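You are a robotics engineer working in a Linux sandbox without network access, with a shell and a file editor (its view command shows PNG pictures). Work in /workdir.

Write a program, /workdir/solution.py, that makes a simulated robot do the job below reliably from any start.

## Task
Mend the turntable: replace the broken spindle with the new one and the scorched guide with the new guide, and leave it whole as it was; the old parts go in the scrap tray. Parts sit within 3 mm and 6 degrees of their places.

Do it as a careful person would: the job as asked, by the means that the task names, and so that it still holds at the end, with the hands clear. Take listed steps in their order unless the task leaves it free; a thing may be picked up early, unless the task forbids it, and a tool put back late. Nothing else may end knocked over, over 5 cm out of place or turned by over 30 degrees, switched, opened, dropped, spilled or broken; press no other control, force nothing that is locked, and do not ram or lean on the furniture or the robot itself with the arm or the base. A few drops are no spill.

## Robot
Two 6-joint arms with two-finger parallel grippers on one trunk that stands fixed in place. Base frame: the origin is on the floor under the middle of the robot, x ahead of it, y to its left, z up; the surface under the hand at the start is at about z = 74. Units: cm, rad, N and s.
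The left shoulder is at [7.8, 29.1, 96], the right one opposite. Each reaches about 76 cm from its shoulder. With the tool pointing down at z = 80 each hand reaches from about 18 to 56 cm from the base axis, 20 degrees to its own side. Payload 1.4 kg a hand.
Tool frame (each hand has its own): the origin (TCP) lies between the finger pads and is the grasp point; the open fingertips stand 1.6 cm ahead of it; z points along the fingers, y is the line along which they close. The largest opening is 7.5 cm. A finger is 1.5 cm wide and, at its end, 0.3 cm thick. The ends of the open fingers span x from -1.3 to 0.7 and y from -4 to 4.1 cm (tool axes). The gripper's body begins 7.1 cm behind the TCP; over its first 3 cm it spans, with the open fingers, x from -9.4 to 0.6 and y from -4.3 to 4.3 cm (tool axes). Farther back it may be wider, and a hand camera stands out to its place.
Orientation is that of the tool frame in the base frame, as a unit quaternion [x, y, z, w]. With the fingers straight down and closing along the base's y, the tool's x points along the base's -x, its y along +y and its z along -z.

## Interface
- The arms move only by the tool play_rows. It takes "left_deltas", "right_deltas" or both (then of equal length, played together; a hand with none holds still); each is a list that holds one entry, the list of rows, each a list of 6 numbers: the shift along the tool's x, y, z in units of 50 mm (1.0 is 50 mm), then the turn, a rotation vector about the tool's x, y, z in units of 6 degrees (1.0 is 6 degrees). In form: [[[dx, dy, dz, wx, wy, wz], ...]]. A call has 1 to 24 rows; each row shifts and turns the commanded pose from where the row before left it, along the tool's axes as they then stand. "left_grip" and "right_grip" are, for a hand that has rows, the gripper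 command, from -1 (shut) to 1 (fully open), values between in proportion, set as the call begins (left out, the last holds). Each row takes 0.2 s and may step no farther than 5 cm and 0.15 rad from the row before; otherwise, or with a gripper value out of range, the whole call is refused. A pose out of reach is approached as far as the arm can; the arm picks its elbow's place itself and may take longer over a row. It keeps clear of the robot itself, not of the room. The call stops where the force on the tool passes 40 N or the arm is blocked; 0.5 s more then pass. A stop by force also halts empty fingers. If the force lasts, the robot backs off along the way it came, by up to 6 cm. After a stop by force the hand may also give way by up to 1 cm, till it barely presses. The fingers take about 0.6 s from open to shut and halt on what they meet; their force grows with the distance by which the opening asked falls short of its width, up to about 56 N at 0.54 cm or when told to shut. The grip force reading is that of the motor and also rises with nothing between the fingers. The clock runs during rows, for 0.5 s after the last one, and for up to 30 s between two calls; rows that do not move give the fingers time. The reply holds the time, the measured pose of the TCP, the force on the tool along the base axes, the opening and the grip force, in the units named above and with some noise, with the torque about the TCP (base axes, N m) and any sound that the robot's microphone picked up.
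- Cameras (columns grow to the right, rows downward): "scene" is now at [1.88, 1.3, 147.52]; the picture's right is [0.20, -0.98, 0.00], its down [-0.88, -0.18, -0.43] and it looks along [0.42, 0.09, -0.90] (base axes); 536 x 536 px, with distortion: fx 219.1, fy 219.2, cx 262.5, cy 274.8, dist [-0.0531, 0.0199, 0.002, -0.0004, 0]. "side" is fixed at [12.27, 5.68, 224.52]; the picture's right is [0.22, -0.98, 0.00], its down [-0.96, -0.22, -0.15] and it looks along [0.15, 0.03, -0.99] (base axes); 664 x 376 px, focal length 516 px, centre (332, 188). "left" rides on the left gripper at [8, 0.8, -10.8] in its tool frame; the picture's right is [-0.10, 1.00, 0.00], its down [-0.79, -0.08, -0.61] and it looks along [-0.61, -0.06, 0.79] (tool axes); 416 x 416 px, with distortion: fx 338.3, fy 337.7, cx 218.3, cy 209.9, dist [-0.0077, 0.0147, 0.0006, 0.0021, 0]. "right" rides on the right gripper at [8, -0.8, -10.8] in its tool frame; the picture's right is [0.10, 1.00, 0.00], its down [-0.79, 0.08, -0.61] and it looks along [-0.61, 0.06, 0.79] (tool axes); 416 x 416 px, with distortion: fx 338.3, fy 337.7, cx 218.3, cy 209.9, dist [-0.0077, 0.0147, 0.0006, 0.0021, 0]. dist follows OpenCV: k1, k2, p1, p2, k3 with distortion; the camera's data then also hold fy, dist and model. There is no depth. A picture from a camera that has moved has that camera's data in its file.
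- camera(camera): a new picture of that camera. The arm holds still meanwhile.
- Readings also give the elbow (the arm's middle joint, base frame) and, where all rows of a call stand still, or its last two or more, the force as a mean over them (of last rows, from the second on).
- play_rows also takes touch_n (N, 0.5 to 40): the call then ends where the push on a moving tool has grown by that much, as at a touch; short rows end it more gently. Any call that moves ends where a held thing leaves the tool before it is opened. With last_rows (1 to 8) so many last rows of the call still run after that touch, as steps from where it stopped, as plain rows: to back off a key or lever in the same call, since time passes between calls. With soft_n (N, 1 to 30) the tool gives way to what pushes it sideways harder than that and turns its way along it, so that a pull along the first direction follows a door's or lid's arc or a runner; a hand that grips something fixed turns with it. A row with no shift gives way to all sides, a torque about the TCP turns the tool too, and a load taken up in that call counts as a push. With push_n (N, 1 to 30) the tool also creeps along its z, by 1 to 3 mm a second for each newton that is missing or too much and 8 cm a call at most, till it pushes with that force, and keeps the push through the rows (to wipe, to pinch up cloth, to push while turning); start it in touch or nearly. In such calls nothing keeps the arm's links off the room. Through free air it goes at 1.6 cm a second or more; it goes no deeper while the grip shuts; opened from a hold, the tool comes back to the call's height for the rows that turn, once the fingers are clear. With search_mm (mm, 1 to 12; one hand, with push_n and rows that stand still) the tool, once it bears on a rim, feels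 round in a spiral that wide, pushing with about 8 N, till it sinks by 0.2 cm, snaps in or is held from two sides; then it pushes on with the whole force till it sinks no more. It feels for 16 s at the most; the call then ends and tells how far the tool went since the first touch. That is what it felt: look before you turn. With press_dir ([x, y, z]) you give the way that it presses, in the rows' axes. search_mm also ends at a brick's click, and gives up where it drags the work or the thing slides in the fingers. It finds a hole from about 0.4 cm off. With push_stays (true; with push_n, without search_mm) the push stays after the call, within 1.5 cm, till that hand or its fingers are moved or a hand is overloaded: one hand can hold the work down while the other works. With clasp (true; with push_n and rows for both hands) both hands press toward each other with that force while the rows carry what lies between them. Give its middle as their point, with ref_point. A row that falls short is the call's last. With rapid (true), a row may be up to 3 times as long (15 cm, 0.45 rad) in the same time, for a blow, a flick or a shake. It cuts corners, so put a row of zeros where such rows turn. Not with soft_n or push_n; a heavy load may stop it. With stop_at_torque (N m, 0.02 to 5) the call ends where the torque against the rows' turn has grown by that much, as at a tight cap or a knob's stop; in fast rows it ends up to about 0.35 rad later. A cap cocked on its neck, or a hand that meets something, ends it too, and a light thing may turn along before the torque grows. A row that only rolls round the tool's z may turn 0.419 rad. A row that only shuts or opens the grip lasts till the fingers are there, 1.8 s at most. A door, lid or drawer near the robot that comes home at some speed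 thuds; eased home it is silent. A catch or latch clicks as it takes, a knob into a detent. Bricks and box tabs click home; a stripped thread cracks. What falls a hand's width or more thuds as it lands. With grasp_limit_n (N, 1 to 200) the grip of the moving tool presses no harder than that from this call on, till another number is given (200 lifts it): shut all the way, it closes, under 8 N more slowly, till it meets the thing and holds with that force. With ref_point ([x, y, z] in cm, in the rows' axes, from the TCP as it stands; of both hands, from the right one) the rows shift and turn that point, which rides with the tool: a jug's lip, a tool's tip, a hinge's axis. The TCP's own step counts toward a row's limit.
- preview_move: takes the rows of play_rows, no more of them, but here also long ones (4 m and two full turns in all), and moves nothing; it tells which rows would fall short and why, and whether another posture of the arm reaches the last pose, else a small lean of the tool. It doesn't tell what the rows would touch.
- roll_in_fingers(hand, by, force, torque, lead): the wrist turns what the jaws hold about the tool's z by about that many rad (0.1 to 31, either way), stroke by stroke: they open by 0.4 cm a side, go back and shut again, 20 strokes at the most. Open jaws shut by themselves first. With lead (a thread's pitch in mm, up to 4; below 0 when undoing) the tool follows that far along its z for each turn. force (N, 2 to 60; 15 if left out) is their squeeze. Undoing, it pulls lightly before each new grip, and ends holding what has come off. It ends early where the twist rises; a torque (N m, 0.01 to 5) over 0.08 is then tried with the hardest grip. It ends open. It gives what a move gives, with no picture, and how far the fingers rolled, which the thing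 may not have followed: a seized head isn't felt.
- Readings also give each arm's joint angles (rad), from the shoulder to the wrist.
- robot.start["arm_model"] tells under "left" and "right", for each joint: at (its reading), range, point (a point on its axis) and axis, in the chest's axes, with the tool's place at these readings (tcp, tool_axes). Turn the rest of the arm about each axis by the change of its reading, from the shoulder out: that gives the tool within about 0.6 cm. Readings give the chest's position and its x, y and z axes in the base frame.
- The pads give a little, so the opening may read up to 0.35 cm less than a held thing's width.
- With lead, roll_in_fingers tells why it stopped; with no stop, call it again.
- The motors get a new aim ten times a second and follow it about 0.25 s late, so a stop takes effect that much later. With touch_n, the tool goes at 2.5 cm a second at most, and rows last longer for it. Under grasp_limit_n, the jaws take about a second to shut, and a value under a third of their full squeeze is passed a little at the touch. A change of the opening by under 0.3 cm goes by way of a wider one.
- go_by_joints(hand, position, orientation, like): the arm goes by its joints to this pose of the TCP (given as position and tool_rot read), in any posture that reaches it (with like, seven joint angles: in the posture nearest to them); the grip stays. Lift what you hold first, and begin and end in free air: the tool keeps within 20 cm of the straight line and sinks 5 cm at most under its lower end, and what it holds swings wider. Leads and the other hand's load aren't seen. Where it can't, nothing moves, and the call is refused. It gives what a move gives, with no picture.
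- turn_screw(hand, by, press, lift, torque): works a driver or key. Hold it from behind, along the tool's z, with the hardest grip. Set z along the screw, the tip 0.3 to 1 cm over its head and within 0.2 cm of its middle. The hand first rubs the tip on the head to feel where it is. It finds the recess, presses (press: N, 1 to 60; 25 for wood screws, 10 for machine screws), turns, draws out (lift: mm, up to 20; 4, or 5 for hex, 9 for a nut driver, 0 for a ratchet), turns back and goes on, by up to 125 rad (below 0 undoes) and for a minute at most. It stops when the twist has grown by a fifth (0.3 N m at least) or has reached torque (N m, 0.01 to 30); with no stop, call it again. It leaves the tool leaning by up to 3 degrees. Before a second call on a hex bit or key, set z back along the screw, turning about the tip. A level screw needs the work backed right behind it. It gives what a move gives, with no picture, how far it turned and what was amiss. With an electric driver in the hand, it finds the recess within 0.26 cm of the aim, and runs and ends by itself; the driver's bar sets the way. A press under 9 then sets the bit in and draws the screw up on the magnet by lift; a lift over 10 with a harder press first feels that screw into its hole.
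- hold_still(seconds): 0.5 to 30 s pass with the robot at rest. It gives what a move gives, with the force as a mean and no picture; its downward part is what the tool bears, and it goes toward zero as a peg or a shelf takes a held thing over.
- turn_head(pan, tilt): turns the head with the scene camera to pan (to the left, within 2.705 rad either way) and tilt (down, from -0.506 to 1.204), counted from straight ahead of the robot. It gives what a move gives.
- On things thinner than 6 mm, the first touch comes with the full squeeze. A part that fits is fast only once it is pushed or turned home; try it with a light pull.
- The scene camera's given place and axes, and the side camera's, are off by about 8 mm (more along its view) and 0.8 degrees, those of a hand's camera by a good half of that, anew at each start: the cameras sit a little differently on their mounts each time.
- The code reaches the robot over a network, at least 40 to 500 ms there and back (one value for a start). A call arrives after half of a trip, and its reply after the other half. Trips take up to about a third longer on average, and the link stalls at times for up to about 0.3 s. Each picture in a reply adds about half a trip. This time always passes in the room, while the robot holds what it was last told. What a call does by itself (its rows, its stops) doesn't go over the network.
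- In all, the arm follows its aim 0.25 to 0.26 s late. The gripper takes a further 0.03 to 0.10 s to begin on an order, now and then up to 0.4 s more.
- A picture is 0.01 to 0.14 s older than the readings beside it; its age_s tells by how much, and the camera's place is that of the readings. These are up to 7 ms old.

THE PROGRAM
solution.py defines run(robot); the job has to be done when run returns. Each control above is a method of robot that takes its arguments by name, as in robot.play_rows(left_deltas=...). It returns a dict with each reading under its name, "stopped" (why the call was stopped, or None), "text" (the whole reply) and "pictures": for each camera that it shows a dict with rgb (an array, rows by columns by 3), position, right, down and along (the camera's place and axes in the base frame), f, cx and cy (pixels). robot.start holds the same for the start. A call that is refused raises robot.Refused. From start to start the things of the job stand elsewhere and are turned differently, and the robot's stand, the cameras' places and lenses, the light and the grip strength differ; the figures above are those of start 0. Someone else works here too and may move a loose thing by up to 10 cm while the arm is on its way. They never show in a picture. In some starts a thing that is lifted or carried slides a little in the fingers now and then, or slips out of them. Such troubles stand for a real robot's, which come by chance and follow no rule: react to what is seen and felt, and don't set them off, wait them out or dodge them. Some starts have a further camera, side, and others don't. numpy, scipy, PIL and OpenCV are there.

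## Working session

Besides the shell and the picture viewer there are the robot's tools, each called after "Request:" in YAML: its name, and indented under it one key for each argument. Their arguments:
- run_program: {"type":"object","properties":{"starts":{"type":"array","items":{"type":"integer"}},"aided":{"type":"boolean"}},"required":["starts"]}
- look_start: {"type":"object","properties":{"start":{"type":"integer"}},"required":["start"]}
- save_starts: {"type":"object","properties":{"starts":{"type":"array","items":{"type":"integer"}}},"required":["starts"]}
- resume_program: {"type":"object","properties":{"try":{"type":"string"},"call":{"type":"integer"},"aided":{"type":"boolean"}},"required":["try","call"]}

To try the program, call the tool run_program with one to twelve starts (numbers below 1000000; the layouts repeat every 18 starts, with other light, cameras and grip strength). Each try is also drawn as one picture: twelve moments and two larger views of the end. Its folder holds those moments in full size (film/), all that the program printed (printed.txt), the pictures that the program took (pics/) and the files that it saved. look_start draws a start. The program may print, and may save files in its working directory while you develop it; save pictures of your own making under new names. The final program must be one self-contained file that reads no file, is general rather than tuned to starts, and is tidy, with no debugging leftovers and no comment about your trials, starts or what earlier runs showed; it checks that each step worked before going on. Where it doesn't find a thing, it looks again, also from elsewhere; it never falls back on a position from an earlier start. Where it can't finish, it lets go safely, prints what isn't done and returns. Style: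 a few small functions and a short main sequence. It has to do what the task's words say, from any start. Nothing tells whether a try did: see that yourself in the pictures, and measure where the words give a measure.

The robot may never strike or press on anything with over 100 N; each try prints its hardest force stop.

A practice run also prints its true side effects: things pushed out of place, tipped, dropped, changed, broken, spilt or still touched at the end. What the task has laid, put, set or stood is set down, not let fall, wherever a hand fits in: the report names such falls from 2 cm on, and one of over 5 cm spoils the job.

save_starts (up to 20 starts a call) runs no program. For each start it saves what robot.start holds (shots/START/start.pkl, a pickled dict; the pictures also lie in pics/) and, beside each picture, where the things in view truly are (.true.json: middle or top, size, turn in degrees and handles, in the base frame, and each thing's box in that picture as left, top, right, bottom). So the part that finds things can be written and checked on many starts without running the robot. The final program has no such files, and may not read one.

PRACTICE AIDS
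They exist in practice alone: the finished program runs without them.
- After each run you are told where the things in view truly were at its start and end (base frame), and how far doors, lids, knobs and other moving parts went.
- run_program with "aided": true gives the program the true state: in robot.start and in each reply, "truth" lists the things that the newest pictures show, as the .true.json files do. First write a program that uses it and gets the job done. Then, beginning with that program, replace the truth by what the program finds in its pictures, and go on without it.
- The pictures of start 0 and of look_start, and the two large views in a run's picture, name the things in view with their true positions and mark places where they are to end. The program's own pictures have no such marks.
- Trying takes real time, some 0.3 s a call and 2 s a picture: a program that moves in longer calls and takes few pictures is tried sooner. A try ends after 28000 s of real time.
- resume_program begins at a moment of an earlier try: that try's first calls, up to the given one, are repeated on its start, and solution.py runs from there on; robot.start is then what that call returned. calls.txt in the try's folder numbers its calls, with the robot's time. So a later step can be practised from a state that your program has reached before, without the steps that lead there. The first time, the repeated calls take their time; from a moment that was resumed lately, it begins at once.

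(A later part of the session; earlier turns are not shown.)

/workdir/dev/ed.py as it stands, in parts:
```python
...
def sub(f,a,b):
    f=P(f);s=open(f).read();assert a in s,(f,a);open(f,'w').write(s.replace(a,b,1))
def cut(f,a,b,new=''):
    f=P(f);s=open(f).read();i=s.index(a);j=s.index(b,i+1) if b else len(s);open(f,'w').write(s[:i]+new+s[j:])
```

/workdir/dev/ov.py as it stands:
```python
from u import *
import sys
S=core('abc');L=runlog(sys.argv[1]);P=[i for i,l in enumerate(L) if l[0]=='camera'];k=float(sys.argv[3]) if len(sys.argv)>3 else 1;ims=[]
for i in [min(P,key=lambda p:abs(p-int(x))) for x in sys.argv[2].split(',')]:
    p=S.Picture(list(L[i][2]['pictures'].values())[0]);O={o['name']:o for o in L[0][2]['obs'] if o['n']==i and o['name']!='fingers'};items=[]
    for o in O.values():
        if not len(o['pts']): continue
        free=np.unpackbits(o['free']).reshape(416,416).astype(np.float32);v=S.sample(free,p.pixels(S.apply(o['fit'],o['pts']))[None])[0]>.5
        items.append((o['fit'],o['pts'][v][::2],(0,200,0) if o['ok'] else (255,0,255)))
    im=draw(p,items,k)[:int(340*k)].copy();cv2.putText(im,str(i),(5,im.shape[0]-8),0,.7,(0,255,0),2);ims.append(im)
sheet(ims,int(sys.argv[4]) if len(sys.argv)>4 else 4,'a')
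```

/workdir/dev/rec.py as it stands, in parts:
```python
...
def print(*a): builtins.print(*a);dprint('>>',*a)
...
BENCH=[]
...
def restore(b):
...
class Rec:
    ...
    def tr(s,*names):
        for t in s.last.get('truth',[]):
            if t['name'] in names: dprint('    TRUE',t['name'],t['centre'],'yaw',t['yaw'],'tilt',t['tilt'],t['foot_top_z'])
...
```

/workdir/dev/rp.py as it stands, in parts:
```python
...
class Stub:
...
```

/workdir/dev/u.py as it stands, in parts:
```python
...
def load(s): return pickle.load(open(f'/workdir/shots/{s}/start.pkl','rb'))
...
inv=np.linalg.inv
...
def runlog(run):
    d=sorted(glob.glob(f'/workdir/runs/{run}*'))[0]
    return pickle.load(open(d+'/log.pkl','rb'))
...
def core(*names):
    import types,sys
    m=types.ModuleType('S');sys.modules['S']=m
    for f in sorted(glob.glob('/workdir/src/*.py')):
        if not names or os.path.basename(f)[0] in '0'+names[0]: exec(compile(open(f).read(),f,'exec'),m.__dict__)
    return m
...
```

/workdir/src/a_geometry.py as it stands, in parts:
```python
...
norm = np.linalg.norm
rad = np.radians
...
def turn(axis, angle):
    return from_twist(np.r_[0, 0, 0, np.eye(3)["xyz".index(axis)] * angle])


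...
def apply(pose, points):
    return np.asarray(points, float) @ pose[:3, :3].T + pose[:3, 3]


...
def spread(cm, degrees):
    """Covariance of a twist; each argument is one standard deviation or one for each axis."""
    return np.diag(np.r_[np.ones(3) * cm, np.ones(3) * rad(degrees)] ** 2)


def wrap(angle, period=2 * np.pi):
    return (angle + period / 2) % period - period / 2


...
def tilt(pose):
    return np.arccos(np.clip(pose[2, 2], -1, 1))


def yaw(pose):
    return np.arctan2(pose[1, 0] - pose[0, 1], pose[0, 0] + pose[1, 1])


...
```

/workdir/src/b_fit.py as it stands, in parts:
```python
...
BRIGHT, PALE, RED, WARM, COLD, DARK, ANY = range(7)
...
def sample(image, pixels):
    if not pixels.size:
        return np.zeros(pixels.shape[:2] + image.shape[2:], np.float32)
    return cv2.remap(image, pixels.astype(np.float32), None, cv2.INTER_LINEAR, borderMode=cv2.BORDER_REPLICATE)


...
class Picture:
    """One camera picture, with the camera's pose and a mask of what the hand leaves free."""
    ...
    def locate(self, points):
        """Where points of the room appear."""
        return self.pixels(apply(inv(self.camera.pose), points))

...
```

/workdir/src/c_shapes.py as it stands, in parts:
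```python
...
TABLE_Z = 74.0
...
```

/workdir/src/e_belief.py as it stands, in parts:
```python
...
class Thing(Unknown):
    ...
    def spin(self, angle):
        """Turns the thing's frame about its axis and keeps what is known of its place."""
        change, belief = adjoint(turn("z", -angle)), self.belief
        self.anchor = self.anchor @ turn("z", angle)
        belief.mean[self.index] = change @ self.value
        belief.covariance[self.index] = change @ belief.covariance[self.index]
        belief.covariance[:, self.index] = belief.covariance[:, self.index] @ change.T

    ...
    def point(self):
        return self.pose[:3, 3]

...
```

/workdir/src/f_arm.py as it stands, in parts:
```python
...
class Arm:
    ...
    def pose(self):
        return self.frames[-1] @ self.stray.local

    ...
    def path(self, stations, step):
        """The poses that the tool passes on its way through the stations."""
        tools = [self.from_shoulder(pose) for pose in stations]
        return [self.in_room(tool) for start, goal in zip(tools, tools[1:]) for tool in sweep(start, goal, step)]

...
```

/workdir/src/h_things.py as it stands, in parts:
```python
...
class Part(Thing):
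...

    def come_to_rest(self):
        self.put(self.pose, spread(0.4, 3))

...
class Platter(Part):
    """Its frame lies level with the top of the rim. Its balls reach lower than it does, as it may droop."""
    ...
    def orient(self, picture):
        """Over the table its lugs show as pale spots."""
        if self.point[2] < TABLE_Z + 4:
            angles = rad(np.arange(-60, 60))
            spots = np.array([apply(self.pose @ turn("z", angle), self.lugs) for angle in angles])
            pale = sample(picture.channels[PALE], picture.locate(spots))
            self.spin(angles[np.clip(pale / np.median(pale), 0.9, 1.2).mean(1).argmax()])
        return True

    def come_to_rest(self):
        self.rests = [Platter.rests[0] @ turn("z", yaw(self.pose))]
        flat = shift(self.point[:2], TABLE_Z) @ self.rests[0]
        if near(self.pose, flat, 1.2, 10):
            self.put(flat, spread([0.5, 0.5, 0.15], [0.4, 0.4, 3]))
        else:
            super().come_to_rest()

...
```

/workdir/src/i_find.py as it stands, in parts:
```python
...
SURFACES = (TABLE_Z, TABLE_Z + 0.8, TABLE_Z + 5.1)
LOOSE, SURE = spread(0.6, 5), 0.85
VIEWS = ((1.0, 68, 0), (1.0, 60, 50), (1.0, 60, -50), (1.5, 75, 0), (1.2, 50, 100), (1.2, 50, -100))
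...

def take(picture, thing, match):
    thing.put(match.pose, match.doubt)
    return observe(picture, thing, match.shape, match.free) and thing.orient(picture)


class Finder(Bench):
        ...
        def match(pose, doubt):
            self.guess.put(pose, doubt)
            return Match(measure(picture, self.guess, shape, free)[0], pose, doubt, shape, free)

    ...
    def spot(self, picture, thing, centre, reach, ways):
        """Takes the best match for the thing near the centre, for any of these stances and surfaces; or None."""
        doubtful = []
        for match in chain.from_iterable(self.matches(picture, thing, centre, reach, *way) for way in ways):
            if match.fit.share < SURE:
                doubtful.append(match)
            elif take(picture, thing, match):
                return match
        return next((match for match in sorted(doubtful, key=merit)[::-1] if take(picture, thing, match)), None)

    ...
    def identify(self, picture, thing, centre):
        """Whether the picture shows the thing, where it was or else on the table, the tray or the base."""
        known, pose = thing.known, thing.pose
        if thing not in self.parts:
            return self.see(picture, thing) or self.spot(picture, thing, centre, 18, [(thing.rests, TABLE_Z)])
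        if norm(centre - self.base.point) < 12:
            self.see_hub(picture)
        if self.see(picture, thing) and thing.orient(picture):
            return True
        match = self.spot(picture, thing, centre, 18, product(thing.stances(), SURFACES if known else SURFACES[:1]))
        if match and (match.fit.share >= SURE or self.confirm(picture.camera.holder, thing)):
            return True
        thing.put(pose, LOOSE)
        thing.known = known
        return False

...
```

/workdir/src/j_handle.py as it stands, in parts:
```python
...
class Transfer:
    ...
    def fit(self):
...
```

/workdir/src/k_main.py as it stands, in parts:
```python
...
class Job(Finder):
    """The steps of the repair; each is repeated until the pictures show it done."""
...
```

View /workdir/v/a.png

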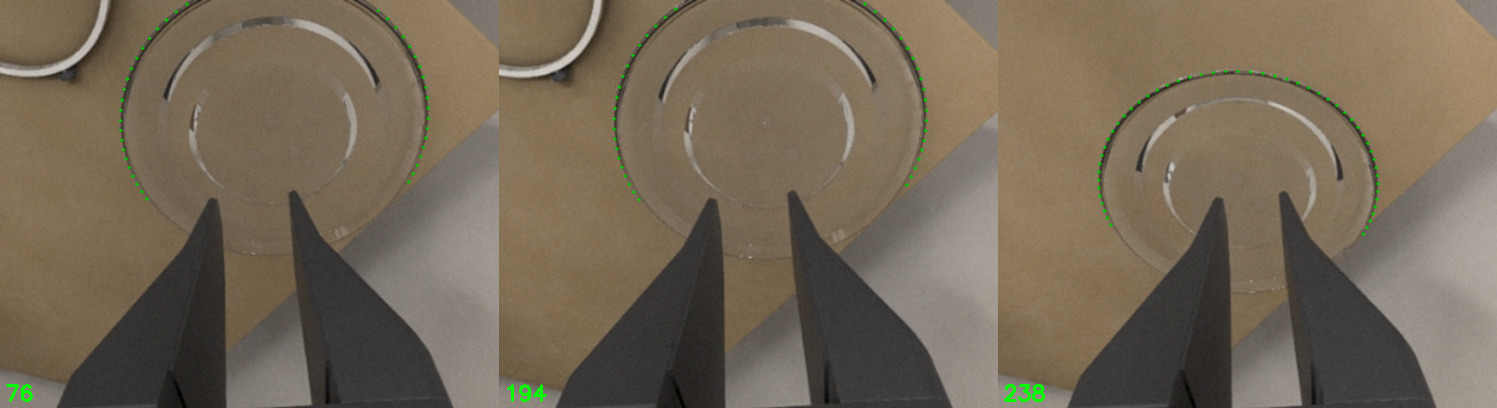

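```bash
cd /workdir/dev && tail -n +48 u.py | head -40; ls ../runs | cut -c1-3 | sort | uniq -c | tail -14 | tr '\n' ' '; cat > t.py <<'EOF'
from u import *
S=core('abc');D=[];H=[]
for d in sorted(glob.glob('/workdir/runs/04[0-7]*')):
    if not os.path.exists(d+'/log.pkl'): continue
    L=pickle.load(open(d+'/log.pkl','rb'))
    for o in L[0][2].get('obs',[]):
        if o['name']!='glass platter' or not o['ok']: continue
        r=L[o['n']][2];tr={t['name']:t for t in r.get('truth',[])}.get('glass platter')
        if not tr: continue
        if o['pose'][2,3]<78 and tr['centre'][2]<75.5:
            D.append(dict(run=d.split('/')[-1],n=o['n'],shot=list(r['pictures'].values())[0],cam=o['cam'],pose=o['pose'],free=o['free'],yaw=tr['yaw']))
pickle.dump(D,open('lugs.pkl','wb'));print(len(D))
EOF
python t.py
```

```text
def draw(pic,items,k=2,im=None):
    if im is None: im=cv2.resize(pic.rgb[...,::-1].clip(0,255).astype(np.uint8),None,fx=k,fy=k,interpolation=cv2.INTER_CUBIC)
    for pose,pts,col in items:
        for u,v in pic.pixels(pts@pose[:3,:3].T+pose[:3,3]):
            if abs(u)<2000 and abs(v)<2000: cv2.circle(im,(int(round(((u+.5)*k-.5)*8)),int(round(((v+.5)*k-.5)*8))),8,col,-1,cv2.LINE_AA,3)
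    return im
      1 034       4 035       4 036       1 037       1 038       6 039       6 040       1 041       7 042       9 043      12 044      12 045      12 046      12 047 262
```

```bash
cd /workdir/dev && grep -h "sight .* glass platter" ../runs/04[4-7]*/dbg.txt | sed 's/.*\[//; s/\].*//' | awk '{print $3}' | sort -n | awk '{a[NR]=$1} END{print NR; for(i=1;i<=5;i++)printf a[i]" "; print "";print a[int(NR*.25)],a[int(NR*.5)],a[int(NR*.75)]; for(i=NR-14;i<=NR;i++)printf a[i]" "}'; echo; awk '/===== put_platter_back/,0' ../runs/047_start126/dbg.txt | cut -c1-190 | head -90
```

```text
139
glass glass glass glass glass 
3.25 3.3 3.36
3.45 3.47 3.47 3.48 3.48 3.5 3.6 3.63 3.68 3.71 3.72 3.73 3.78 3.81 3.88 
===== put_platter_back 288
#289 t647 r to [ 32. -42.  97.] err [-0.13  0.09 -0.15] [0.1 0.1 0.3] trim 4 Fz 0.1 w 1.89   
#290 t650 l to [28.6 59.5 91.8] err [-0.13  0.    0.03] [0.1 0.4 0.1] trim 4 Fz -1.7 w 1.89   
   pic 292 l glass platter OK 0.97/75 chi 2 [29.93 62.74 76.25] yaw 88.5 tilt 0.2  TRUE [29.5, 62.5, 75.2] 0.0 0
#293 t657 r to [ 29.4  -1.3 101.3] err [0.17 0.08 0.  ] [ 0.1  0.1 -0. ] trim 5 Fz -1.3 w 1.89   
   pic 295 r base OK* 0.98/121 chi 1 [38.53  8.16 78.99] yaw -0.4 tilt 0.1  
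   pic 295 r new spindle OK 0.80/86 chi 0 [38.54  8.19 80.63] yaw -90.7 tilt 0.3 rel [0.02 0.03 1.63] TRUE [38.0, 7.8, 79.0] -90.0 0
#297 t664 l to [16.7 68.2 79.9] err [-0.18 -0.02 -0.01] [ 0.1 -0.   0.2] trim 3 Fz -0.1 w 2.39   
#298 t666 l to [18.1 68.1 77.6] err [-0.12  0.12  0.14] [ 0.3 -0.   0.3] trim 3 Fz 0.0 w 2.39   
#299 t668 l to [18.1 68.1 77.6] err [ 0.13 -0.01  0.13] [-0.   0.  -0.2] trim 4 Fz 0.1 w 2.39   
#300 t671 l to [19.  68.  76.1] err [0.06 0.1  0.23] [ 0.6 -0.1 -0. ] trim 5 Fz 0.0 w 2.39   
#301 t672 l to [19.  68.  76.1] err [ 0.03 -0.09  0.14] [-0.1 -0.  -0. ] trim 6 Fz -1.1 w 2.39   
#304 t677 l to [19.  68.  75.9] err [0.17 0.07 0.11] [ 0.3 -0.2 -0.1] trim 7 Fz -0.7 w 2.42   
#305 t679 l to [19.  68.  75.9] err [ 0.14 -0.01  0.08] [ 0.1 -0.2 -0.1] trim 7 Fz 0.1 w 2.42   
#308 t688 l to [19. 68. 76.] err [ 0.   -0.15 -0.05] [-0.3  0.  -0.1] trim 7 Fz 0.1 w 2.36   
#309 t690 l to [19. 68. 76.] err [ 0.02 -0.01 -0.07] [ 0.  -0.  -0.1] trim 7 Fz 0.1 w 2.36   
#312 t699 l to [19.  68.  76.2] err [ 0.03 -0.16 -0.09] [-0.3 -0.1 -0.1] trim 6 Fz -1.4 w 2.36   
#313 t701 l to [19.  68.  76.2] err [ 0.04 -0.08 -0.08] [-0.2 -0.1 -0.1] trim 5 Fz -0.3 w 2.36   
#315 t706 l to [19.1 67.9 78.5] err [ 0.31 -0.06  1.11] [-0.2 -1.5  0.3] trim 17 Fz -3.0 w 0.5   
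#316 t708 l to [19.1 67.9 80.2] err [ 0.21  0.03 -0.09] [-0.3 -0.7 -0.1] trim 20 Fz -4.4 w 0.5   
#319 t721 l to [44.4 18.6 86.2] err [0.48 4.75 3.38] [-4.9 -8.3 10. ] trim 0 Fz -2.2 w 0.0  STOP stopped in row 23 (left hand): the held thing left the tool; the commanded pose is now the me
>> glass platter: it is not between the fingers; trying again
#322 t728 l to [44.4 25.4 95.4] err [-0.12 -0.23 -0.07] [-0.1  0.1 -0.1] trim 2 Fz -1.9 w 2.39   
#323 t733 r to [ 32. -42.  97.] err [-0.3   0.18 -0.13] [-0.1  0.7 -0.1] trim 5 Fz -1.6 w 1.89   
#324 t737 l to [ 35.7  16.6 104.5] err [0.1  0.11 0.15] [-0.1 -0.4  0.2] trim 2 Fz 1.2 w 2.39   
   pic 326 l new spindle NO 0.60/63 chi 1 [38.54  8.19 80.63] yaw -90.7 tilt 0.3 rel [0.02 0.03 1.63] TRUE [38.0, 7.8, 79.0] -90.0 0
   pic 326 l new spindle OK* 0.69/72 chi 1 [38.54  8.19 80.62] yaw -90.7 tilt 0.2 rel [0.02 0.03 1.63] TRUE [38.0, 7.8, 79.0] -90.0 0
   pic 326 l glass platter NO 0.32/24 chi 13 [40.85 12.07 90.05] yaw 9.6 tilt 9.7  TRUE [48.4, 35.9, 75.2] -98.0 0
   pic 326 l glass platter OK 0.96/24 chi 3 [31.55  8.53 85.73] yaw -79.3 tilt 24.5  TRUE [48.4, 35.9, 75.2] -98.0 0
#327 t750 r to [ 35.   -6.1 102.3] err [ 0.16 -0.09  0.09] [ 0.2 -0.3 -0.2] trim 4 Fz -3.1 w 1.89   
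   pic 329 r base OK* 1.00/46 chi 1 [38.5   8.13 78.99] yaw -0.4 tilt 0.1  
   pic 329 r new spindle OK 0.85/91 chi 0 [38.52  8.16 80.63] yaw -90.7 tilt 0.3 rel [0.02 0.03 1.63] TRUE [38.0, 7.8, 79.0] -90.0 0
   sight 329 new spindle 0.85/91 [0.04 0.18 1.47] yaw -90.5 tilt 0.4
   sight 329 glass platter 0.14/16 NONE
   sight 329 new guide 0.98/160 [ 0.06 -0.04  0.33] yaw 80.0 tilt 0.5
#330 t756 r to [ 39.   -6.3 102.4] err [0.15 0.27 0.03] [ 0.2 -0.3  0.1] trim 3 Fz -1.9 w 1.89   
   pic 332 r base OK* 1.00/51 chi 0 [38.5   8.13 78.99] yaw -0.4 tilt 0.1  
   pic 332 r new spindle OK 0.86/93 chi 0 [38.51  8.16 80.63] yaw -90.7 tilt 0.4 rel [0.02 0.03 1.64] TRUE [38.0, 7.8, 79.0] -90.0 0
   sight 332 new spindle 0.87/94 [-0.04  0.22  1.4 ] yaw -90.2 tilt 0.5
   sight 332 glass platter 0.11/13 NONE
   sight 332 new guide 1.00/163 [ 0.07 -0.05  0.33] yaw 80.0 tilt 0.4
#333 t763 r to [ 31.8  -4.  102.9] err [0.16 0.07 0.03] [ 0.3 -0.1  0.3] trim 4 Fz 0.7 w 1.89   
   pic 335 r base OK* 1.00/39 chi 1 [38.5   8.14 79.  ] yaw -0.4 tilt 0.1  
   pic 335 r new spindle OK 0.85/88 chi 0 [38.51  8.17 80.63] yaw -90.7 tilt 0.4 rel [0.01 0.03 1.63] TRUE [38.0, 7.8, 79.0] -90.0 0
   sight 335 new spindle 0.85/88 [0.09 0.2  1.39] yaw -90.2 tilt 0.5
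   sight 335 glass platter 0.12/10 NONE
   sight 335 new guide 0.98/158 [ 0.02 -0.07  0.38] yaw 80.2 tilt 0.4
   pic 337 l base OK* 0.98/55 chi 4 [38.5   8.15 79.  ] yaw -0.4 tilt 0.1  
   pic 337 l new spindle NO 0.57/60 chi 0 [38.5   8.18 80.63] yaw -90.7 tilt 0.4 rel [0.01 0.03 1.63] TRUE [38.0, 7.8, 79.0] -90.0 0
   pic 337 l new spindle OK* 0.69/72 chi 0 [38.5   8.18 80.64] yaw -90.7 tilt 0.4 rel [0.01 0.03 1.64] TRUE [38.0, 7.8, 79.0] -90.0 0
   sight 337 new spindle 0.63/67 [ 0.02 -0.15  1.37] yaw -89.2 tilt 0.4
   sight 337 glass platter 0.96/23 NONE
   sight 337 new guide 0.94/149 [0.   0.03 0.51] yaw 80.9 tilt 0.2
#338 t772 l to [ 27.9  17.1 102.7] err [ 0.06 -0.05  0.13] [ 0.  -0.4 -0.5] trim 2 Fz -0.3 w 2.39   
   pic 340 l new spindle OK 0.80/82 chi 0 [38.51  8.17 80.64] yaw -90.7 tilt 0.4 rel [0.01 0.03 1.64] TRUE [38.0, 7.8, 79.0] -90.0 0
   sight 340 new spindle 0.79/81 [ 0.17 -0.12  1.36] yaw -90.3 tilt 0.6
   sight 340 glass platter 0.50/18 NONE
   sight 340 new guide 0.93/157 [-0.04  0.09  0.47] yaw 80.5 tilt 0.2
#341 t778 l to [ 32.7  20.8 102.7] err [ 0.    0.03 -0.12] [-0.   0.1  0.3] trim 2 Fz -2.4 w 2.39   
   pic 343 l base OK* 1.00/49 chi 2 [38.5   8.16 79.  ] yaw -0.4 tilt 0.1  
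   pic 343 l new spindle NO 0.44/47 chi 1 [38.5   8.18 80.64] yaw -90.7 tilt 0.4 rel [0.01 0.03 1.64] TRUE [38.0, 7.8, 79.0] -90.0 0
   pic 343 l new spindle OK* 0.66/71 chi 1 [38.5   8.18 80.64] yaw -90.7 tilt 0.4 rel [0.   0.02 1.65] TRUE [38.0, 7.8, 79.0] -90.0 0
   sight 343 new spindle 0.49/52 NONE
   sight 343 glass platter 0.17/5 NONE
   sight 343 new guide 0.95/155 [0.   0.01 0.43] yaw 80.7 tilt 0.1
>> MISFIT [inf inf] [[48.4, 35.9, 75.2], [38.1, 7.9, 79.2]]
#344 t786 l to [32. 42. 97.] err [-0.21 -0.05 -0.03] [-0.2  0.5 -0.1] trim 2 Fz -0.1 w 2.39   
#345 t789 r to [29.   6.2 96.2] err [-0.14  0.07  0.01] [0.3 0.3 0.1] trim 3 Fz -2.7 w 1.89   
   pic 347 r base OK* 1.00/35 chi 2 [38.5   8.16 79.  ] yaw -0.4 tilt 0.1  
   pic 347 r new spindle OK 0.79/89 chi 1 [38.51  8.18 80.64] yaw -90.7 tilt 0.4 rel [0.   0.02 1.65] TRUE [38.0, 7.8, 79.0] -90.0 0
   pic 347 r glass platter NO 0.23/9 chi 17 [31.51  8.52 85.71] yaw -79.3 tilt 24.6  TRUE [48.4, 35.9, 75.2] -98.0 0
   pic 347 r glass platter OK 0.91/41 chi 4 [41.38  8.04 80.68] yaw 100.6 tilt 16.5 rel [ 2.85 -0.11  1.68] TRUE [48.4, 35.9, 75.2] -98.0 0
#348 t797 l to [30.5 48.4 99.3] err [-0.09 -0.02  0.03] [-0.1  0.1  0.2] trim 2 Fz -0.2 w 2.39   
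#351 t802 l to [25.4 58.1 99.3] err [-0.08  0.09 -0.03] [-0.1  0.3  0.3] trim 2 Fz -0.8 w 2.39   
#354 t807 l to [23.7 35.  93. ] err [ 0.12  0.23 -0.01] [-0.1 -0.3  0.2] trim 3 Fz 0.3 w 2.39   
#358 t817 l to [ 8.1 50.1 99.3] err [ 0.19 -0.09 -0.03] [-0.2  0.   0.1] trim 1 Fz 0.4 w 2.39   
#361 t823 l to [28.3 46.5 99.3] err [-0.05  0.02 -0.11] [0.1 0.1 0. ] trim 2 Fz -0.9 w 2.39   
Traceback (most recent call last):
  File "solution.py", line 1879, in run
    try: main(r)
         ~~~~^^^
  File "solution.py", line 1913, in main
    b.stage=i;dprint('=====',steps[i].__name__,len(r.log)-1);steps[i]()
                                                             ~~~~~~~~^^
  File "solution.py", line 1789, in put_platter_back
    self.set_platter_aside()
    ~~~~~~~~~~~~~~~~~~~~~~^^
  File "solution.py", line 1732, in set_platter_aside
    self.bring(platter, arrived, goals, [self.left])
    ~~~~~~~~~~^^^^^^^^^^^^^^^^^^^^^^^^^^^^^^^^^^^^^^
```

```bash
cd /workdir/dev && awk '/===== set_platter_aside/,/===== find_old/' ../runs/047_start126/dbg.txt | cut -c1-220 | head -70; cat fl.py | head -30
```

```text
===== set_platter_aside 45
#46 t95 l to [32. 42. 97.] err [0.17 0.06 0.11] [ 0.3 -0.2 -0.2] trim 3 Fz 0.1 w 7.5   
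#47 t100 r to [ 32.8   0.8 101.1] err [-0.29 -0.04  0.04] [-0.1  0.1 -0.1] trim 3 Fz -1.3 w 7.5   
   pic 49 r glass platter OK 0.98/81 chi 0 [38.64  8.3  82.29] yaw -0.7 tilt 0.2 rel [ 0.2  -0.12  3.29] TRUE [38.0, 8.0, 81.1] -90.0 0
#50 t105 l to [30.7 48.6 99.3] err [-0.02  0.05  0.16] [ 0.2  0.1 -0. ] trim 4 Fz 0.2 w 7.5   
#53 t110 l to [ 16.5  54.3 102.5] err [0.11 0.04 0.03] [ 0.2 -0.1  0.2] trim 4 Fz 1.1 w 7.5   
#56 t117 r to [ 32. -42.  97.] err [ 0.02 -0.08  0.  ] [-0.1  0.   0.4] trim 2 Fz 0.3 w 7.5   
#58 t124 l to [35.3 22.2 85.9] err [ 0.06  0.01 -0.15] [-0.   0.   0.2] trim 4 Fz -0.6 w 2.39   
#59 t126 l to [36.1 21.  83.6] err [0.11 0.12 0.05] [-0.1  0.1  0.3] trim 5 Fz -0.4 w 2.39   
#60 t129 l to [36.6 20.2 82.1] err [-0.07  0.14 -0.09] [0.2 0.1 0.2] trim 4 Fz 0.3 w 2.39   
#63 t134 l to [36.6 20.2 81.9] err [-0.05 -0.    0.01] [-0.1 -0.1 -0.4] trim 4 Fz -1.7 w 2.42   
#66 t143 l to [36.6 20.2 82.1] err [-0.11  0.06 -0.05] [0.1 0.3 0.1] trim 4 Fz -0.9 w 2.36   
#67 t144 l to [36.6 20.2 82.1] err [ 0.03  0.03 -0.01] [ 0.  -0.1  0. ] trim 3 Fz -0.3 w 2.36   
#69 t150 l to [36.6 20.2 84.6] err [-0.09  0.09  0.01] [-0.3 -0.1 -0.1] trim 2 Fz -5.7 w 0.47   
#70 t152 l to [36.6 20.2 86.3] err [-0.12  0.02 -0.05] [0.1 0.3 0.1] trim 3 Fz -5.6 w 0.47   
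>> glass platter: its way is blocked; trying again
#71 t158 l to [36.6 20.2 86.3] err [-0.05 -0.   -0.01] [ 0.   0.1 -0.1] trim 3 Fz -4.7 w 0.47   
#72 t161 l to [37.1 20.2 83.2] err [ 0.11 -0.    0.12] [ 0.1 -0.5 -0.1] trim 2 Fz -4.4 w 0.47   
#73 t164 l to [36.6 20.2 81.9] err [ 0.1  -0.    0.14] [-0.  -0.2  0. ] trim 2 Fz -2.6 w 0.47 1.0  
#74 t167 l to [36.7 20.2 82.1] err [-0.07  0.1  -0.06] [ 0.4 -0.4 -1. ] trim 4 Fz 0.6 w 0.43 0  
#76 t173 l to [35.7 21.6 88.1] err [-0.05  0.    0.01] [-0.  -0.1 -0.5] trim 4 Fz 0.1 w 2.42   
#77 t176 l to [32. 42. 97.] err [-0.11  0.02 -0.02] [-0.3  0.  -0.1] trim 3 Fz 0.0 w 2.42   
#78 t181 r to [ 33.    0.8 101.1] err [-0.03  0.1   0.18] [ 0.5 -0.1 -0.2] trim 3 Fz -1.2 w 7.5   
   pic 80 r glass platter OK 0.99/83 chi 1 [38.6   8.49 82.3 ] yaw -0.8 tilt 0.6 rel [0.12 0.15 3.31] TRUE [37.9, 8.2, 81.1] -91.0 0
#81 t186 l to [30.7 48.6 99.3] err [-0.13  0.01  0.03] [ 0.1 -0.1 -0.1] trim 2 Fz 0.0 w 2.42   
#84 t190 l to [25.6 58.3 99.3] err [-0.05  0.03 -0.05] [-0.1  0.2  0.2] trim 2 Fz 0.0 w 2.42   
#87 t194 l to [ 34.5  54.2 102.5] err [-0.    0.17  0.18] [ 0.1 -0.3  0.2] trim 4 Fz 1.9 w 2.42   
#90 t230 l to [23.9 35.2 93. ] err [ 0.02  0.01 -0.01] [-0.1  0.1  0.1] trim 5 Fz 1.3 w 2.42   
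#94 t240 l to [ 8.3 50.3 99.3] err [ 0.11 -0.05  0.05] [ 0.3 -0.2 -0.1] trim 4 Fz -0.4 w 2.42   
#97 t245 l to [28.5 46.7 99.3] err [-0.23 -0.06 -0.09] [-0.1  0.2 -0.2] trim 2 Fz -1.2 w 2.42   
#100 t250 l to [32.  35.1 99.3] err [0.2  0.01 0.14] [-0.2 -0.6 -0.2] trim 3 Fz 1.2 w 2.42   
#103 t256 l to [20.  30.5 92.7] err [-0.13  0.01  0.06] [-0.   0.3 -0.4] trim 4 Fz 0.2 w 2.42   
#106 t262 l to [23.  52.7 99.3] err [ 0.03 -0.08 -0.04] [-0.   0.   0.2] trim 3 Fz -0.9 w 2.42   
#109 t273 r to [ 32. -42.  97.] err [-0.09 -0.18 -0.01] [-0.   0.2  0.3] trim 3 Fz -0.1 w 7.5   
#111 t279 l to [45.  21.3 86. ] err [-0.15 -0.08 -0.04] [ 0.3  0.3 -0.1] trim 4 Fz -1.6 w 2.42   
#112 t282 l to [44.8 19.9 83.7] err [ 0.11  0.11 -0.02] [ 0.2 -0.2  0.3] trim 3 Fz -0.7 w 2.42   
#113 t284 l to [44.7 18.9 82.2] err [0.12 0.11 0.02] [-0.1 -0.   0.3] trim 3 Fz -0.3 w 2.42   
#116 t289 l to [44.7 18.9 82. ] err [0.12 0.   0.  ] [ 0.2 -0.4 -0.1] trim 3 Fz -0.1 w 2.39   
#117 t291 l to [44.7 18.9 82. ] err [-0.13 -0.06  0.1 ] [-0.1  0.3 -0.1] trim 3 Fz 0.8 w 2.39   
#119 t296 l to [44.6 19.  84.8] err [-0.15  0.04  0.11] [-0.2  0.5  0.4] trim 5 Fz -5.0 w 0.53   
#120 t299 l to [44.6 19.  86.4] err [-0.16  0.02  0.08] [ 0.1  0.2 -0.4] trim 8 Fz -6.1 w 0.53   
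#123 t312 l to [19.4 68.5 80.3] err [-0.01  0.31 -0.2 ] [ 1.   0.6 -0.1] trim 4 Fz -6.5 w 0.4   
#124 t316 l to [19.5 69.1 77.5] err [0.08 0.21 0.17] [ 0.4 -0.4  0.3] trim 4 Fz -4.8 w 0.4   
#125 t319 l to [19.5 68.5 75.9] err [ 0.02 -0.04 -0.06] [-0.2 -0.1  0. ] trim 4 Fz -1.8 w 0.4 1.0  
#126 t321 l to [19.5 68.4 75.8] err [0.11 0.05 0.02] [ 0.1 -0.1 -0.2] trim 3 Fz 3.8 w 0.4 0  
#128 t327 l to [17.9 68.6 81.9] err [ 0.3  -0.14  0.09] [ 0.1 -0.  -0.7] trim 4 Fz 0.5 w 2.42   
#129 t330 l to [28.7 59.3 91.9] err [ 0.04 -0.14 -0.08] [-0.1  0.1 -0.2] trim 3 Fz -1.3 w 2.42   
   pic 131 l glass platter OK 1.00/76 chi 1 [29.93 62.64 76.23] yaw 89.5 tilt 0.1  TRUE [29.5, 62.5, 75.2] 0.0 0
===== find_old_guide 131
"""the calls before each retry"""
from u import *
import re,sys
for d in sum((sorted(glob.glob('/workdir/runs/%s*'%a)) for a in sys.argv[1:]),[]):
    T=open(d+'/dbg.txt').read()
    if 'trying again' not in T: continue
    L=pickle.load(open(d+'/log.pkl','rb'))
    for m in re.finditer(r'^>> (.*?): (.*); trying again',T,re.M):
        i,h=re.findall(r'^#(\d+) t\d+ (.)',T[:m.start()],re.M)[-1];i=int(i);h={'l':'left','r':'right'}[h];print(d[-11:],m[1],m[2])
        for j in range(i-4,i+4):
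            n,k,o=L[j];t=[t for t in o.get('truth',[]) if t['name']==m[1]]
            if n=='play_rows':print('  ',j,len(k.get(h+'_deltas',[[]])[0]),'g%.2f'%k[h+'_grip'] if h+'_grip' in k else '',np.round(o[h+'_position'],1),'w',o[h+'_grip_width'],o[h+'_gripper_force'],'Fz',o[h+'_contact_force'][2],(t[0]['centre'],t[0]['tilt']) if t else '',(o.get('stopped') or '')[20:90],o.get('heard') or '')
```

```bash
cd /workdir/dev && cat > t.py <<'EOF'
from u import *
S=core();D=pickle.load(open('lugs.pkl','rb'));rad=np.radians
class C: pass
R=[]
for d in D:
    c=C();c.pose=d['cam'];p=S.Picture(d['shot'],c);free=np.unpackbits(d['free']).reshape(416,416).astype(np.float32)
    P=d['pose']@S.turn('z',rad(d['yaw']+90)-S.yaw(d['pose']))
    ang=rad(np.arange(-60,60));spots=np.array([S.apply(P@S.turn('z',a),S.Platter.lugs) for a in ang]);px=p.locate(spots)
    pale=S.sample(p.channels[S.PALE],px);sc=np.clip(pale/np.median(pale),.9,1.2).mean(1);k=sc.argmax()
    far=np.abs(S.wrap(ang-ang[k],rad(120)))>rad(25)
    e=S.apply(inv(P),c.pose[:3,3])
    R.append((k-60,sc[k]-sc[far].max(),sc[k]-np.median(sc),S.sample(free,px).mean(),np.linalg.norm(e),np.degrees(np.arcsin(e[2]/np.linalg.norm(e)))))
R=np.array(R);print('err pct',np.percentile(abs(R[:,0]),[50,90,95,99]),'margin',np.percentile(R[:,1],[0,1,5,25,50,75]),'free',np.percentile(R[:,3],[0,5,25,50]))
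for i in np.argsort(R[:,1])[:16]: print(D[i]['run'],D[i]['n'],R[i])
print()
for i in np.argsort(-abs(R[:,0]))[:12]: print(D[i]['run'],D[i]['n'],R[i])
EOF
python t.py
```

```text
err pct [1. 3. 3. 5.] margin [0.002 0.021 0.029 0.039 0.047 0.06 ] free [0.743 1.    1.    1.   ]
047_start128 238 [48.     0.002  0.007  0.803 36.744 50.263]
047_start126 253 [-2.     0.02   0.022  1.    28.955 67.436]
040_start6 780 [ 2.     0.02   0.025  0.75  38.86  56.36 ]
042_start16 93 [ 2.     0.021  0.022  1.    29.615 67.685]
042_start16 206 [ 2.     0.022  0.023  1.    34.375 58.201]
046_start115 182 [ 2.     0.024  0.034  1.    34.856 57.512]
044_start42 312 [ 4.     0.025  0.035  1.    33.786 57.481]
047_start126 131 [-1.     0.025  0.027  1.    29.187 67.513]
047_start126 292 [ 4.     0.026  0.029  1.    29.042 67.602]
043_start34 188 [ 3.     0.027  0.031  1.    34.286 58.032]
043_start36 394 [-2.     0.027  0.033  1.    28.398 67.594]
045_start108 185 [ 1.     0.028  0.031  1.    34.709 57.828]
043_start34 72 [ 6.     0.029  0.034  1.    34.186 57.634]
047_start123 353 [ 1.     0.029  0.03   1.    33.854 57.956]
044_start37 186 [ 3.     0.029  0.035  1.    33.214 58.297]
040_start1 391 [ 2.     0.03   0.036  1.    33.463 57.24 ]

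047_start128 238 [48.     0.002  0.007  0.803 36.744 50.263]
043_start34 72 [ 6.     0.029  0.034  1.    34.186 57.634]
045_start103 240 [ 5.     0.041  0.045  1.    34.227 58.566]
043_start34 228 [ 5.     0.033  0.037  1.    34.089 58.36 ]
040_start1 523 [ 5.     0.031  0.035  1.    33.513 59.229]
044_start37 228 [ 5.     0.035  0.038  1.    33.405 58.567]
045_start110 73 [ 4.     0.036  0.04   1.    34.088 57.694]
043_start32 75 [ 4.     0.047  0.058  1.    34.788 57.893]
044_start37 73 [ 4.     0.031  0.033  1.    33.395 58.641]
047_start126 292 [ 4.     0.026  0.029  1.    29.042 67.602]
044_start42 312 [ 4.     0.025  0.035  1.    33.786 57.481]
043_start34 188 [ 3.     0.027  0.031  1.    34.286 58.032]
```

```bash
cd /workdir/dev && cat > t.py <<'EOF'
import re,glob,numpy as np
R=[]
for d in sorted(glob.glob('/workdir/runs/04[3-7]*')):
    z=[];sp=[];tl=[]
    for l in open(d+'/dbg.txt'):
        m=re.match(r'\s+sight \d+ (glass platter|new spindle) \S+ \[(.*)\] yaw \S+ tilt (\S+)',l)
        if m:
            if m[1][0]=='g': z.append(float(m[2].split()[2]));tl.append(float(m[3]))
            else: sp.append(float(m[2].split()[2]))
        m=re.match(r'\s+pic \d+ . glass platter OK.* tilt (\S+) rel \[(.*?)\]',l)
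        if m: rel=float(m[2].split()[2]);t=float(m[1])
        if 'MISFIT' in l:
            tz=float(re.search(r'\[\[\S+ \S+ ([\d.]+)\]',l)[1]);R.append((rel,t,tz,d[-12:],z,tl,l[10:60].strip()));z=[];sp=[];tl=[]
R.sort()
for r in R[:2]+R[-14:]: print(*r)
print(len(R),[r for r in R[:-14] if r[2]>81.15])
EOF
python t.py
```

```text
3.14 0.4 81.1 /045_start82 [3.16, 3.27] [0.5, 0.6] [0.19 0.09] [[47.9, 12.8, 81.1], [47.9, 12.9, 79.2
3.15 0.9 81.1 047_start131 [3.15, 3.23] [0.9, 0.8] [0.18 0.13] [[32.8, -1.9, 81.1], [32.9, -1.9, 79.2
3.37 0.8 81.1 /045_start43 [3.41, 3.39] [0.9, 0.8] [0.18 0.23] [[42.8, 13.0, 81.1], [42.7, 13.1, 79.2
3.37 0.8 81.1 046_start122 [3.39, 3.5] [0.9, 0.6] [0.18 0.14] [[43.1, 3.1, 81.1], [43.0, 2.8, 79.2]]
3.37 1.0 81.1 045_start110 [3.38, 3.24] [1.2, 0.7] [0.18 0.04] [[48.0, 3.1, 81.1], [47.9, 3.0, 79.2]]
3.39 0.8 81.1 /043_start21 [3.43, 3.28, 3.3] [0.9, 0.2, 0.4] [0.25 0.12] [[43.0, 3.2, 81.1], [43.0, 3.0, 79.2]]
3.4 0.6 81.1 /045_start43 [3.43, 3.37] [0.7, 0.6] [0.22 0.29] [[43.2, 13.0, 81.1], [42.8, 12.8, 79.2
3.41 0.7 81.1 /043_start27 [3.44, 3.29] [0.7, 0.6] [0.1  0.06] [[43.0, -6.9, 81.1], [43.0, -7.0, 79.2
3.44 0.5 81.1 /044_start42 [3.47, 3.25] [0.7, 0.2] [0.12 0.05] [[43.1, -2.0, 81.1], [43.0, -1.9, 79.2
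3.44 0.7 81.1 047_start129 [3.47, 3.36] [0.8, 0.7] [0.16 0.1 ] [[43.1, 3.1, 81.1], [43.1, 3.1, 79.2]]
3.45 1.0 81.1 /043_start22 [3.48, 3.33] [1.1, 0.5] [0.06 0.27] [[48.0, -7.0, 81.1], [47.8, -6.9, 79.2
3.5 0.9 81.1 /043_start21 [3.54, 3.3, 3.34] [1.0, 0.4, 0.4] [0.11 0.02] [[43.1, 3.0, 81.1], [42.9, 2.9, 79.2]]
3.62 5.6 81.4 /045_start82 [3.63, 3.6] [5.6, 5.8] [1.82 0.08] [[48.0, 11.2, 81.4], [48.0, 12.9, 79.2
3.66 5.5 81.4 047_start127 [3.68, 3.72] [5.6, 5.8] [0.58 0.24] [[37.7, 13.4, 81.4], [37.8, 13.0, 79.2
3.7 5.7 81.4 047_start127 [3.71, 3.88, 3.73] [5.7, 5.7, 5.9] [0.7  0.32] [[37.8, 13.6, 81.4], [37.8, 12.9, 79.3
3.78 0.7 81.6 047_start128 [3.81, 3.78] [0.8, 0.5] [0.19 0.12] [[48.1, 2.9, 81.6], [48.0, 3.0, 79.2]]
76 []
```

```bash
cd /workdir/dev && cat ed.py; cat > e.py <<'EOF'
from ed import *
cut('h_things','''        """Over the table its lugs show as pale spots."""''','''    def come_to_rest(self):
        self.rests = [Platter''','''        """Over the table its lugs show as pale spots; faint ones count only where they are expected."""
        if self.point[2] > TABLE_Z + 4:
            return True
        angles = rad(np.arange(-60, 60))
        spots = np.array([apply(self.pose @ turn("z", angle), self.lugs) for angle in angles])
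        pale = sample(picture.channels[PALE], picture.locate(spots))
        marks = np.clip(pale / np.median(pale), 0.9, 1.2).mean(1)
        shown = marks.max() - np.median(marks) > 0.015 or abs(angles[marks.argmax()]) < rad(8)
        if shown:
            self.spin(angles[marks.argmax()])
        return shown or tilt(self.pose) > rad(3)

''')
sub('i_find','LOOSE, SURE = spread(0.6, 5), 0.85','LOOSE = spread(0.6, 5)')
sub('i_find','''def take(picture''','''def is_sure(match):
    return match.fit.share > 0.85 and match.fit.count > 55


def take(picture''')
sub('i_find','if match.fit.share < SURE:','if not is_sure(match):')
sub('i_find','match.fit.share >= SURE or','is_sure(match) or')
EOF
python e.py; sed -n '/def orient(self, picture):/,/def height/p' ../src/h_things.py | tail -28; cat > t.py <<'EOF'
from rp import *
import base64,zlib
L=runlog('047_start126');r=Stub(L);b=S.Job(r);sn=pickle.load(open('/workdir/runs/047_start126/snaps.pkl','rb'));print(sorted(sn)[30:45])
EOF
python t.py
```

```text
def P(f): return '/workdir/'+f if '/' in f else '/workdir/src/%s.py'%f
def sub(f,a,b):
    f=P(f);s=open(f).read();assert a in s,(f,a);open(f,'w').write(s.replace(a,b,1))
def cut(f,a,b,new=''):
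    f=P(f);s=open(f).read();i=s.index(a);j=s.index(b,i+1) if b else len(s);open(f,'w').write(s[:i]+new+s[j:])
    def shape(self, eye, channel=DARK):
        return glass_rim(eye, 0, channel)

    def rim(self, eye):
        return self.shape(eye).points

    def orient(self, picture):
        """Over the table its lugs show as pale spots; faint ones count only where they are expected."""
        if self.point[2] > TABLE_Z + 4:
            return True
        angles = rad(np.arange(-60, 60))
        spots = np.array([apply(self.pose @ turn("z", angle), self.lugs) for angle in angles])
        pale = sample(picture.channels[PALE], picture.locate(spots))
        marks = np.clip(pale / np.median(pale), 0.9, 1.2).mean(1)
        shown = marks.max() - np.median(marks) > 0.015 or abs(angles[marks.argmax()]) < rad(8)
        if shown:
            self.spin(angles[marks.argmax()])
        return shown or tilt(self.pose) > rad(3)

    def come_to_rest(self):
        self.rests = [Platter.rests[0] @ turn("z", yaw(self.pose))]
        flat = shift(self.point[:2], TABLE_Z) @ self.rests[0]
        if near(self.pose, flat, 1.2, 10):
            self.put(flat, spread([0.5, 0.5, 0.15], [0.4, 0.4, 3]))
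        else:
            super().come_to_rest()

    def height(self, pose):
[73, 75, 76, 77, 80, 83, 86, 89, 92, 96, 99, 102, 105, 108, 110]
```

```bash
cd /workdir/dev && cat >> rp.py <<'EOF'
def snap(run,j,cls=None):
    import base64,zlib
    S.BENCH.clear();L=runlog(run);r=Stub(L);b=(cls or S.Job)(r);sn=pickle.load(open(sorted(glob.glob(f'/workdir/runs/{run}*'))[0]+'/snaps.pkl','rb'));j=max(k for k in sn if k<=j)
    S.SNAP=base64.b64encode(zlib.compress(sn[j]));S.restore(b);return b
EOF
python ov.py 047_start126 52,55,83,86,89,92,96,131 0.85 4; grep -n "new guide" ../runs/047_start126/dbg.txt | head -5 | cut -c1-150
```

```text
26:   pic 45 l new guide OK 0.99/125 chi 0 [32.21 41.25 74.67] yaw 52.0 tilt 0.2  TRUE [32.1, 41.1, 74.7] -68.0 0
172:   pic 250 l new guide OK 0.93/139 chi 0 [32.32 41.12 74.67] yaw 52.4 tilt 0.4  TRUE [32.1, 41.1, 74.7] -68.0 0
176:   pic 256 l new guide OK 0.91/142 chi 1 [32.27 41.2  74.66] yaw 52.5 tilt 0.4  TRUE [32.1, 41.1, 74.7] -68.0 0
181:   pic 263 l new guide OK 0.88/81 chi 3 [32.31 41.26 74.7 ] yaw 52.3 tilt 0.3  TRUE [32.1, 41.1, 74.7] -68.0 0
183:   pic 266 l new guide OK 0.88/64 chi 0 [32.3  41.26 74.71] yaw 52.3 tilt 0.3  TRUE [32.1, 41.1, 74.7] -68.0 0
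```

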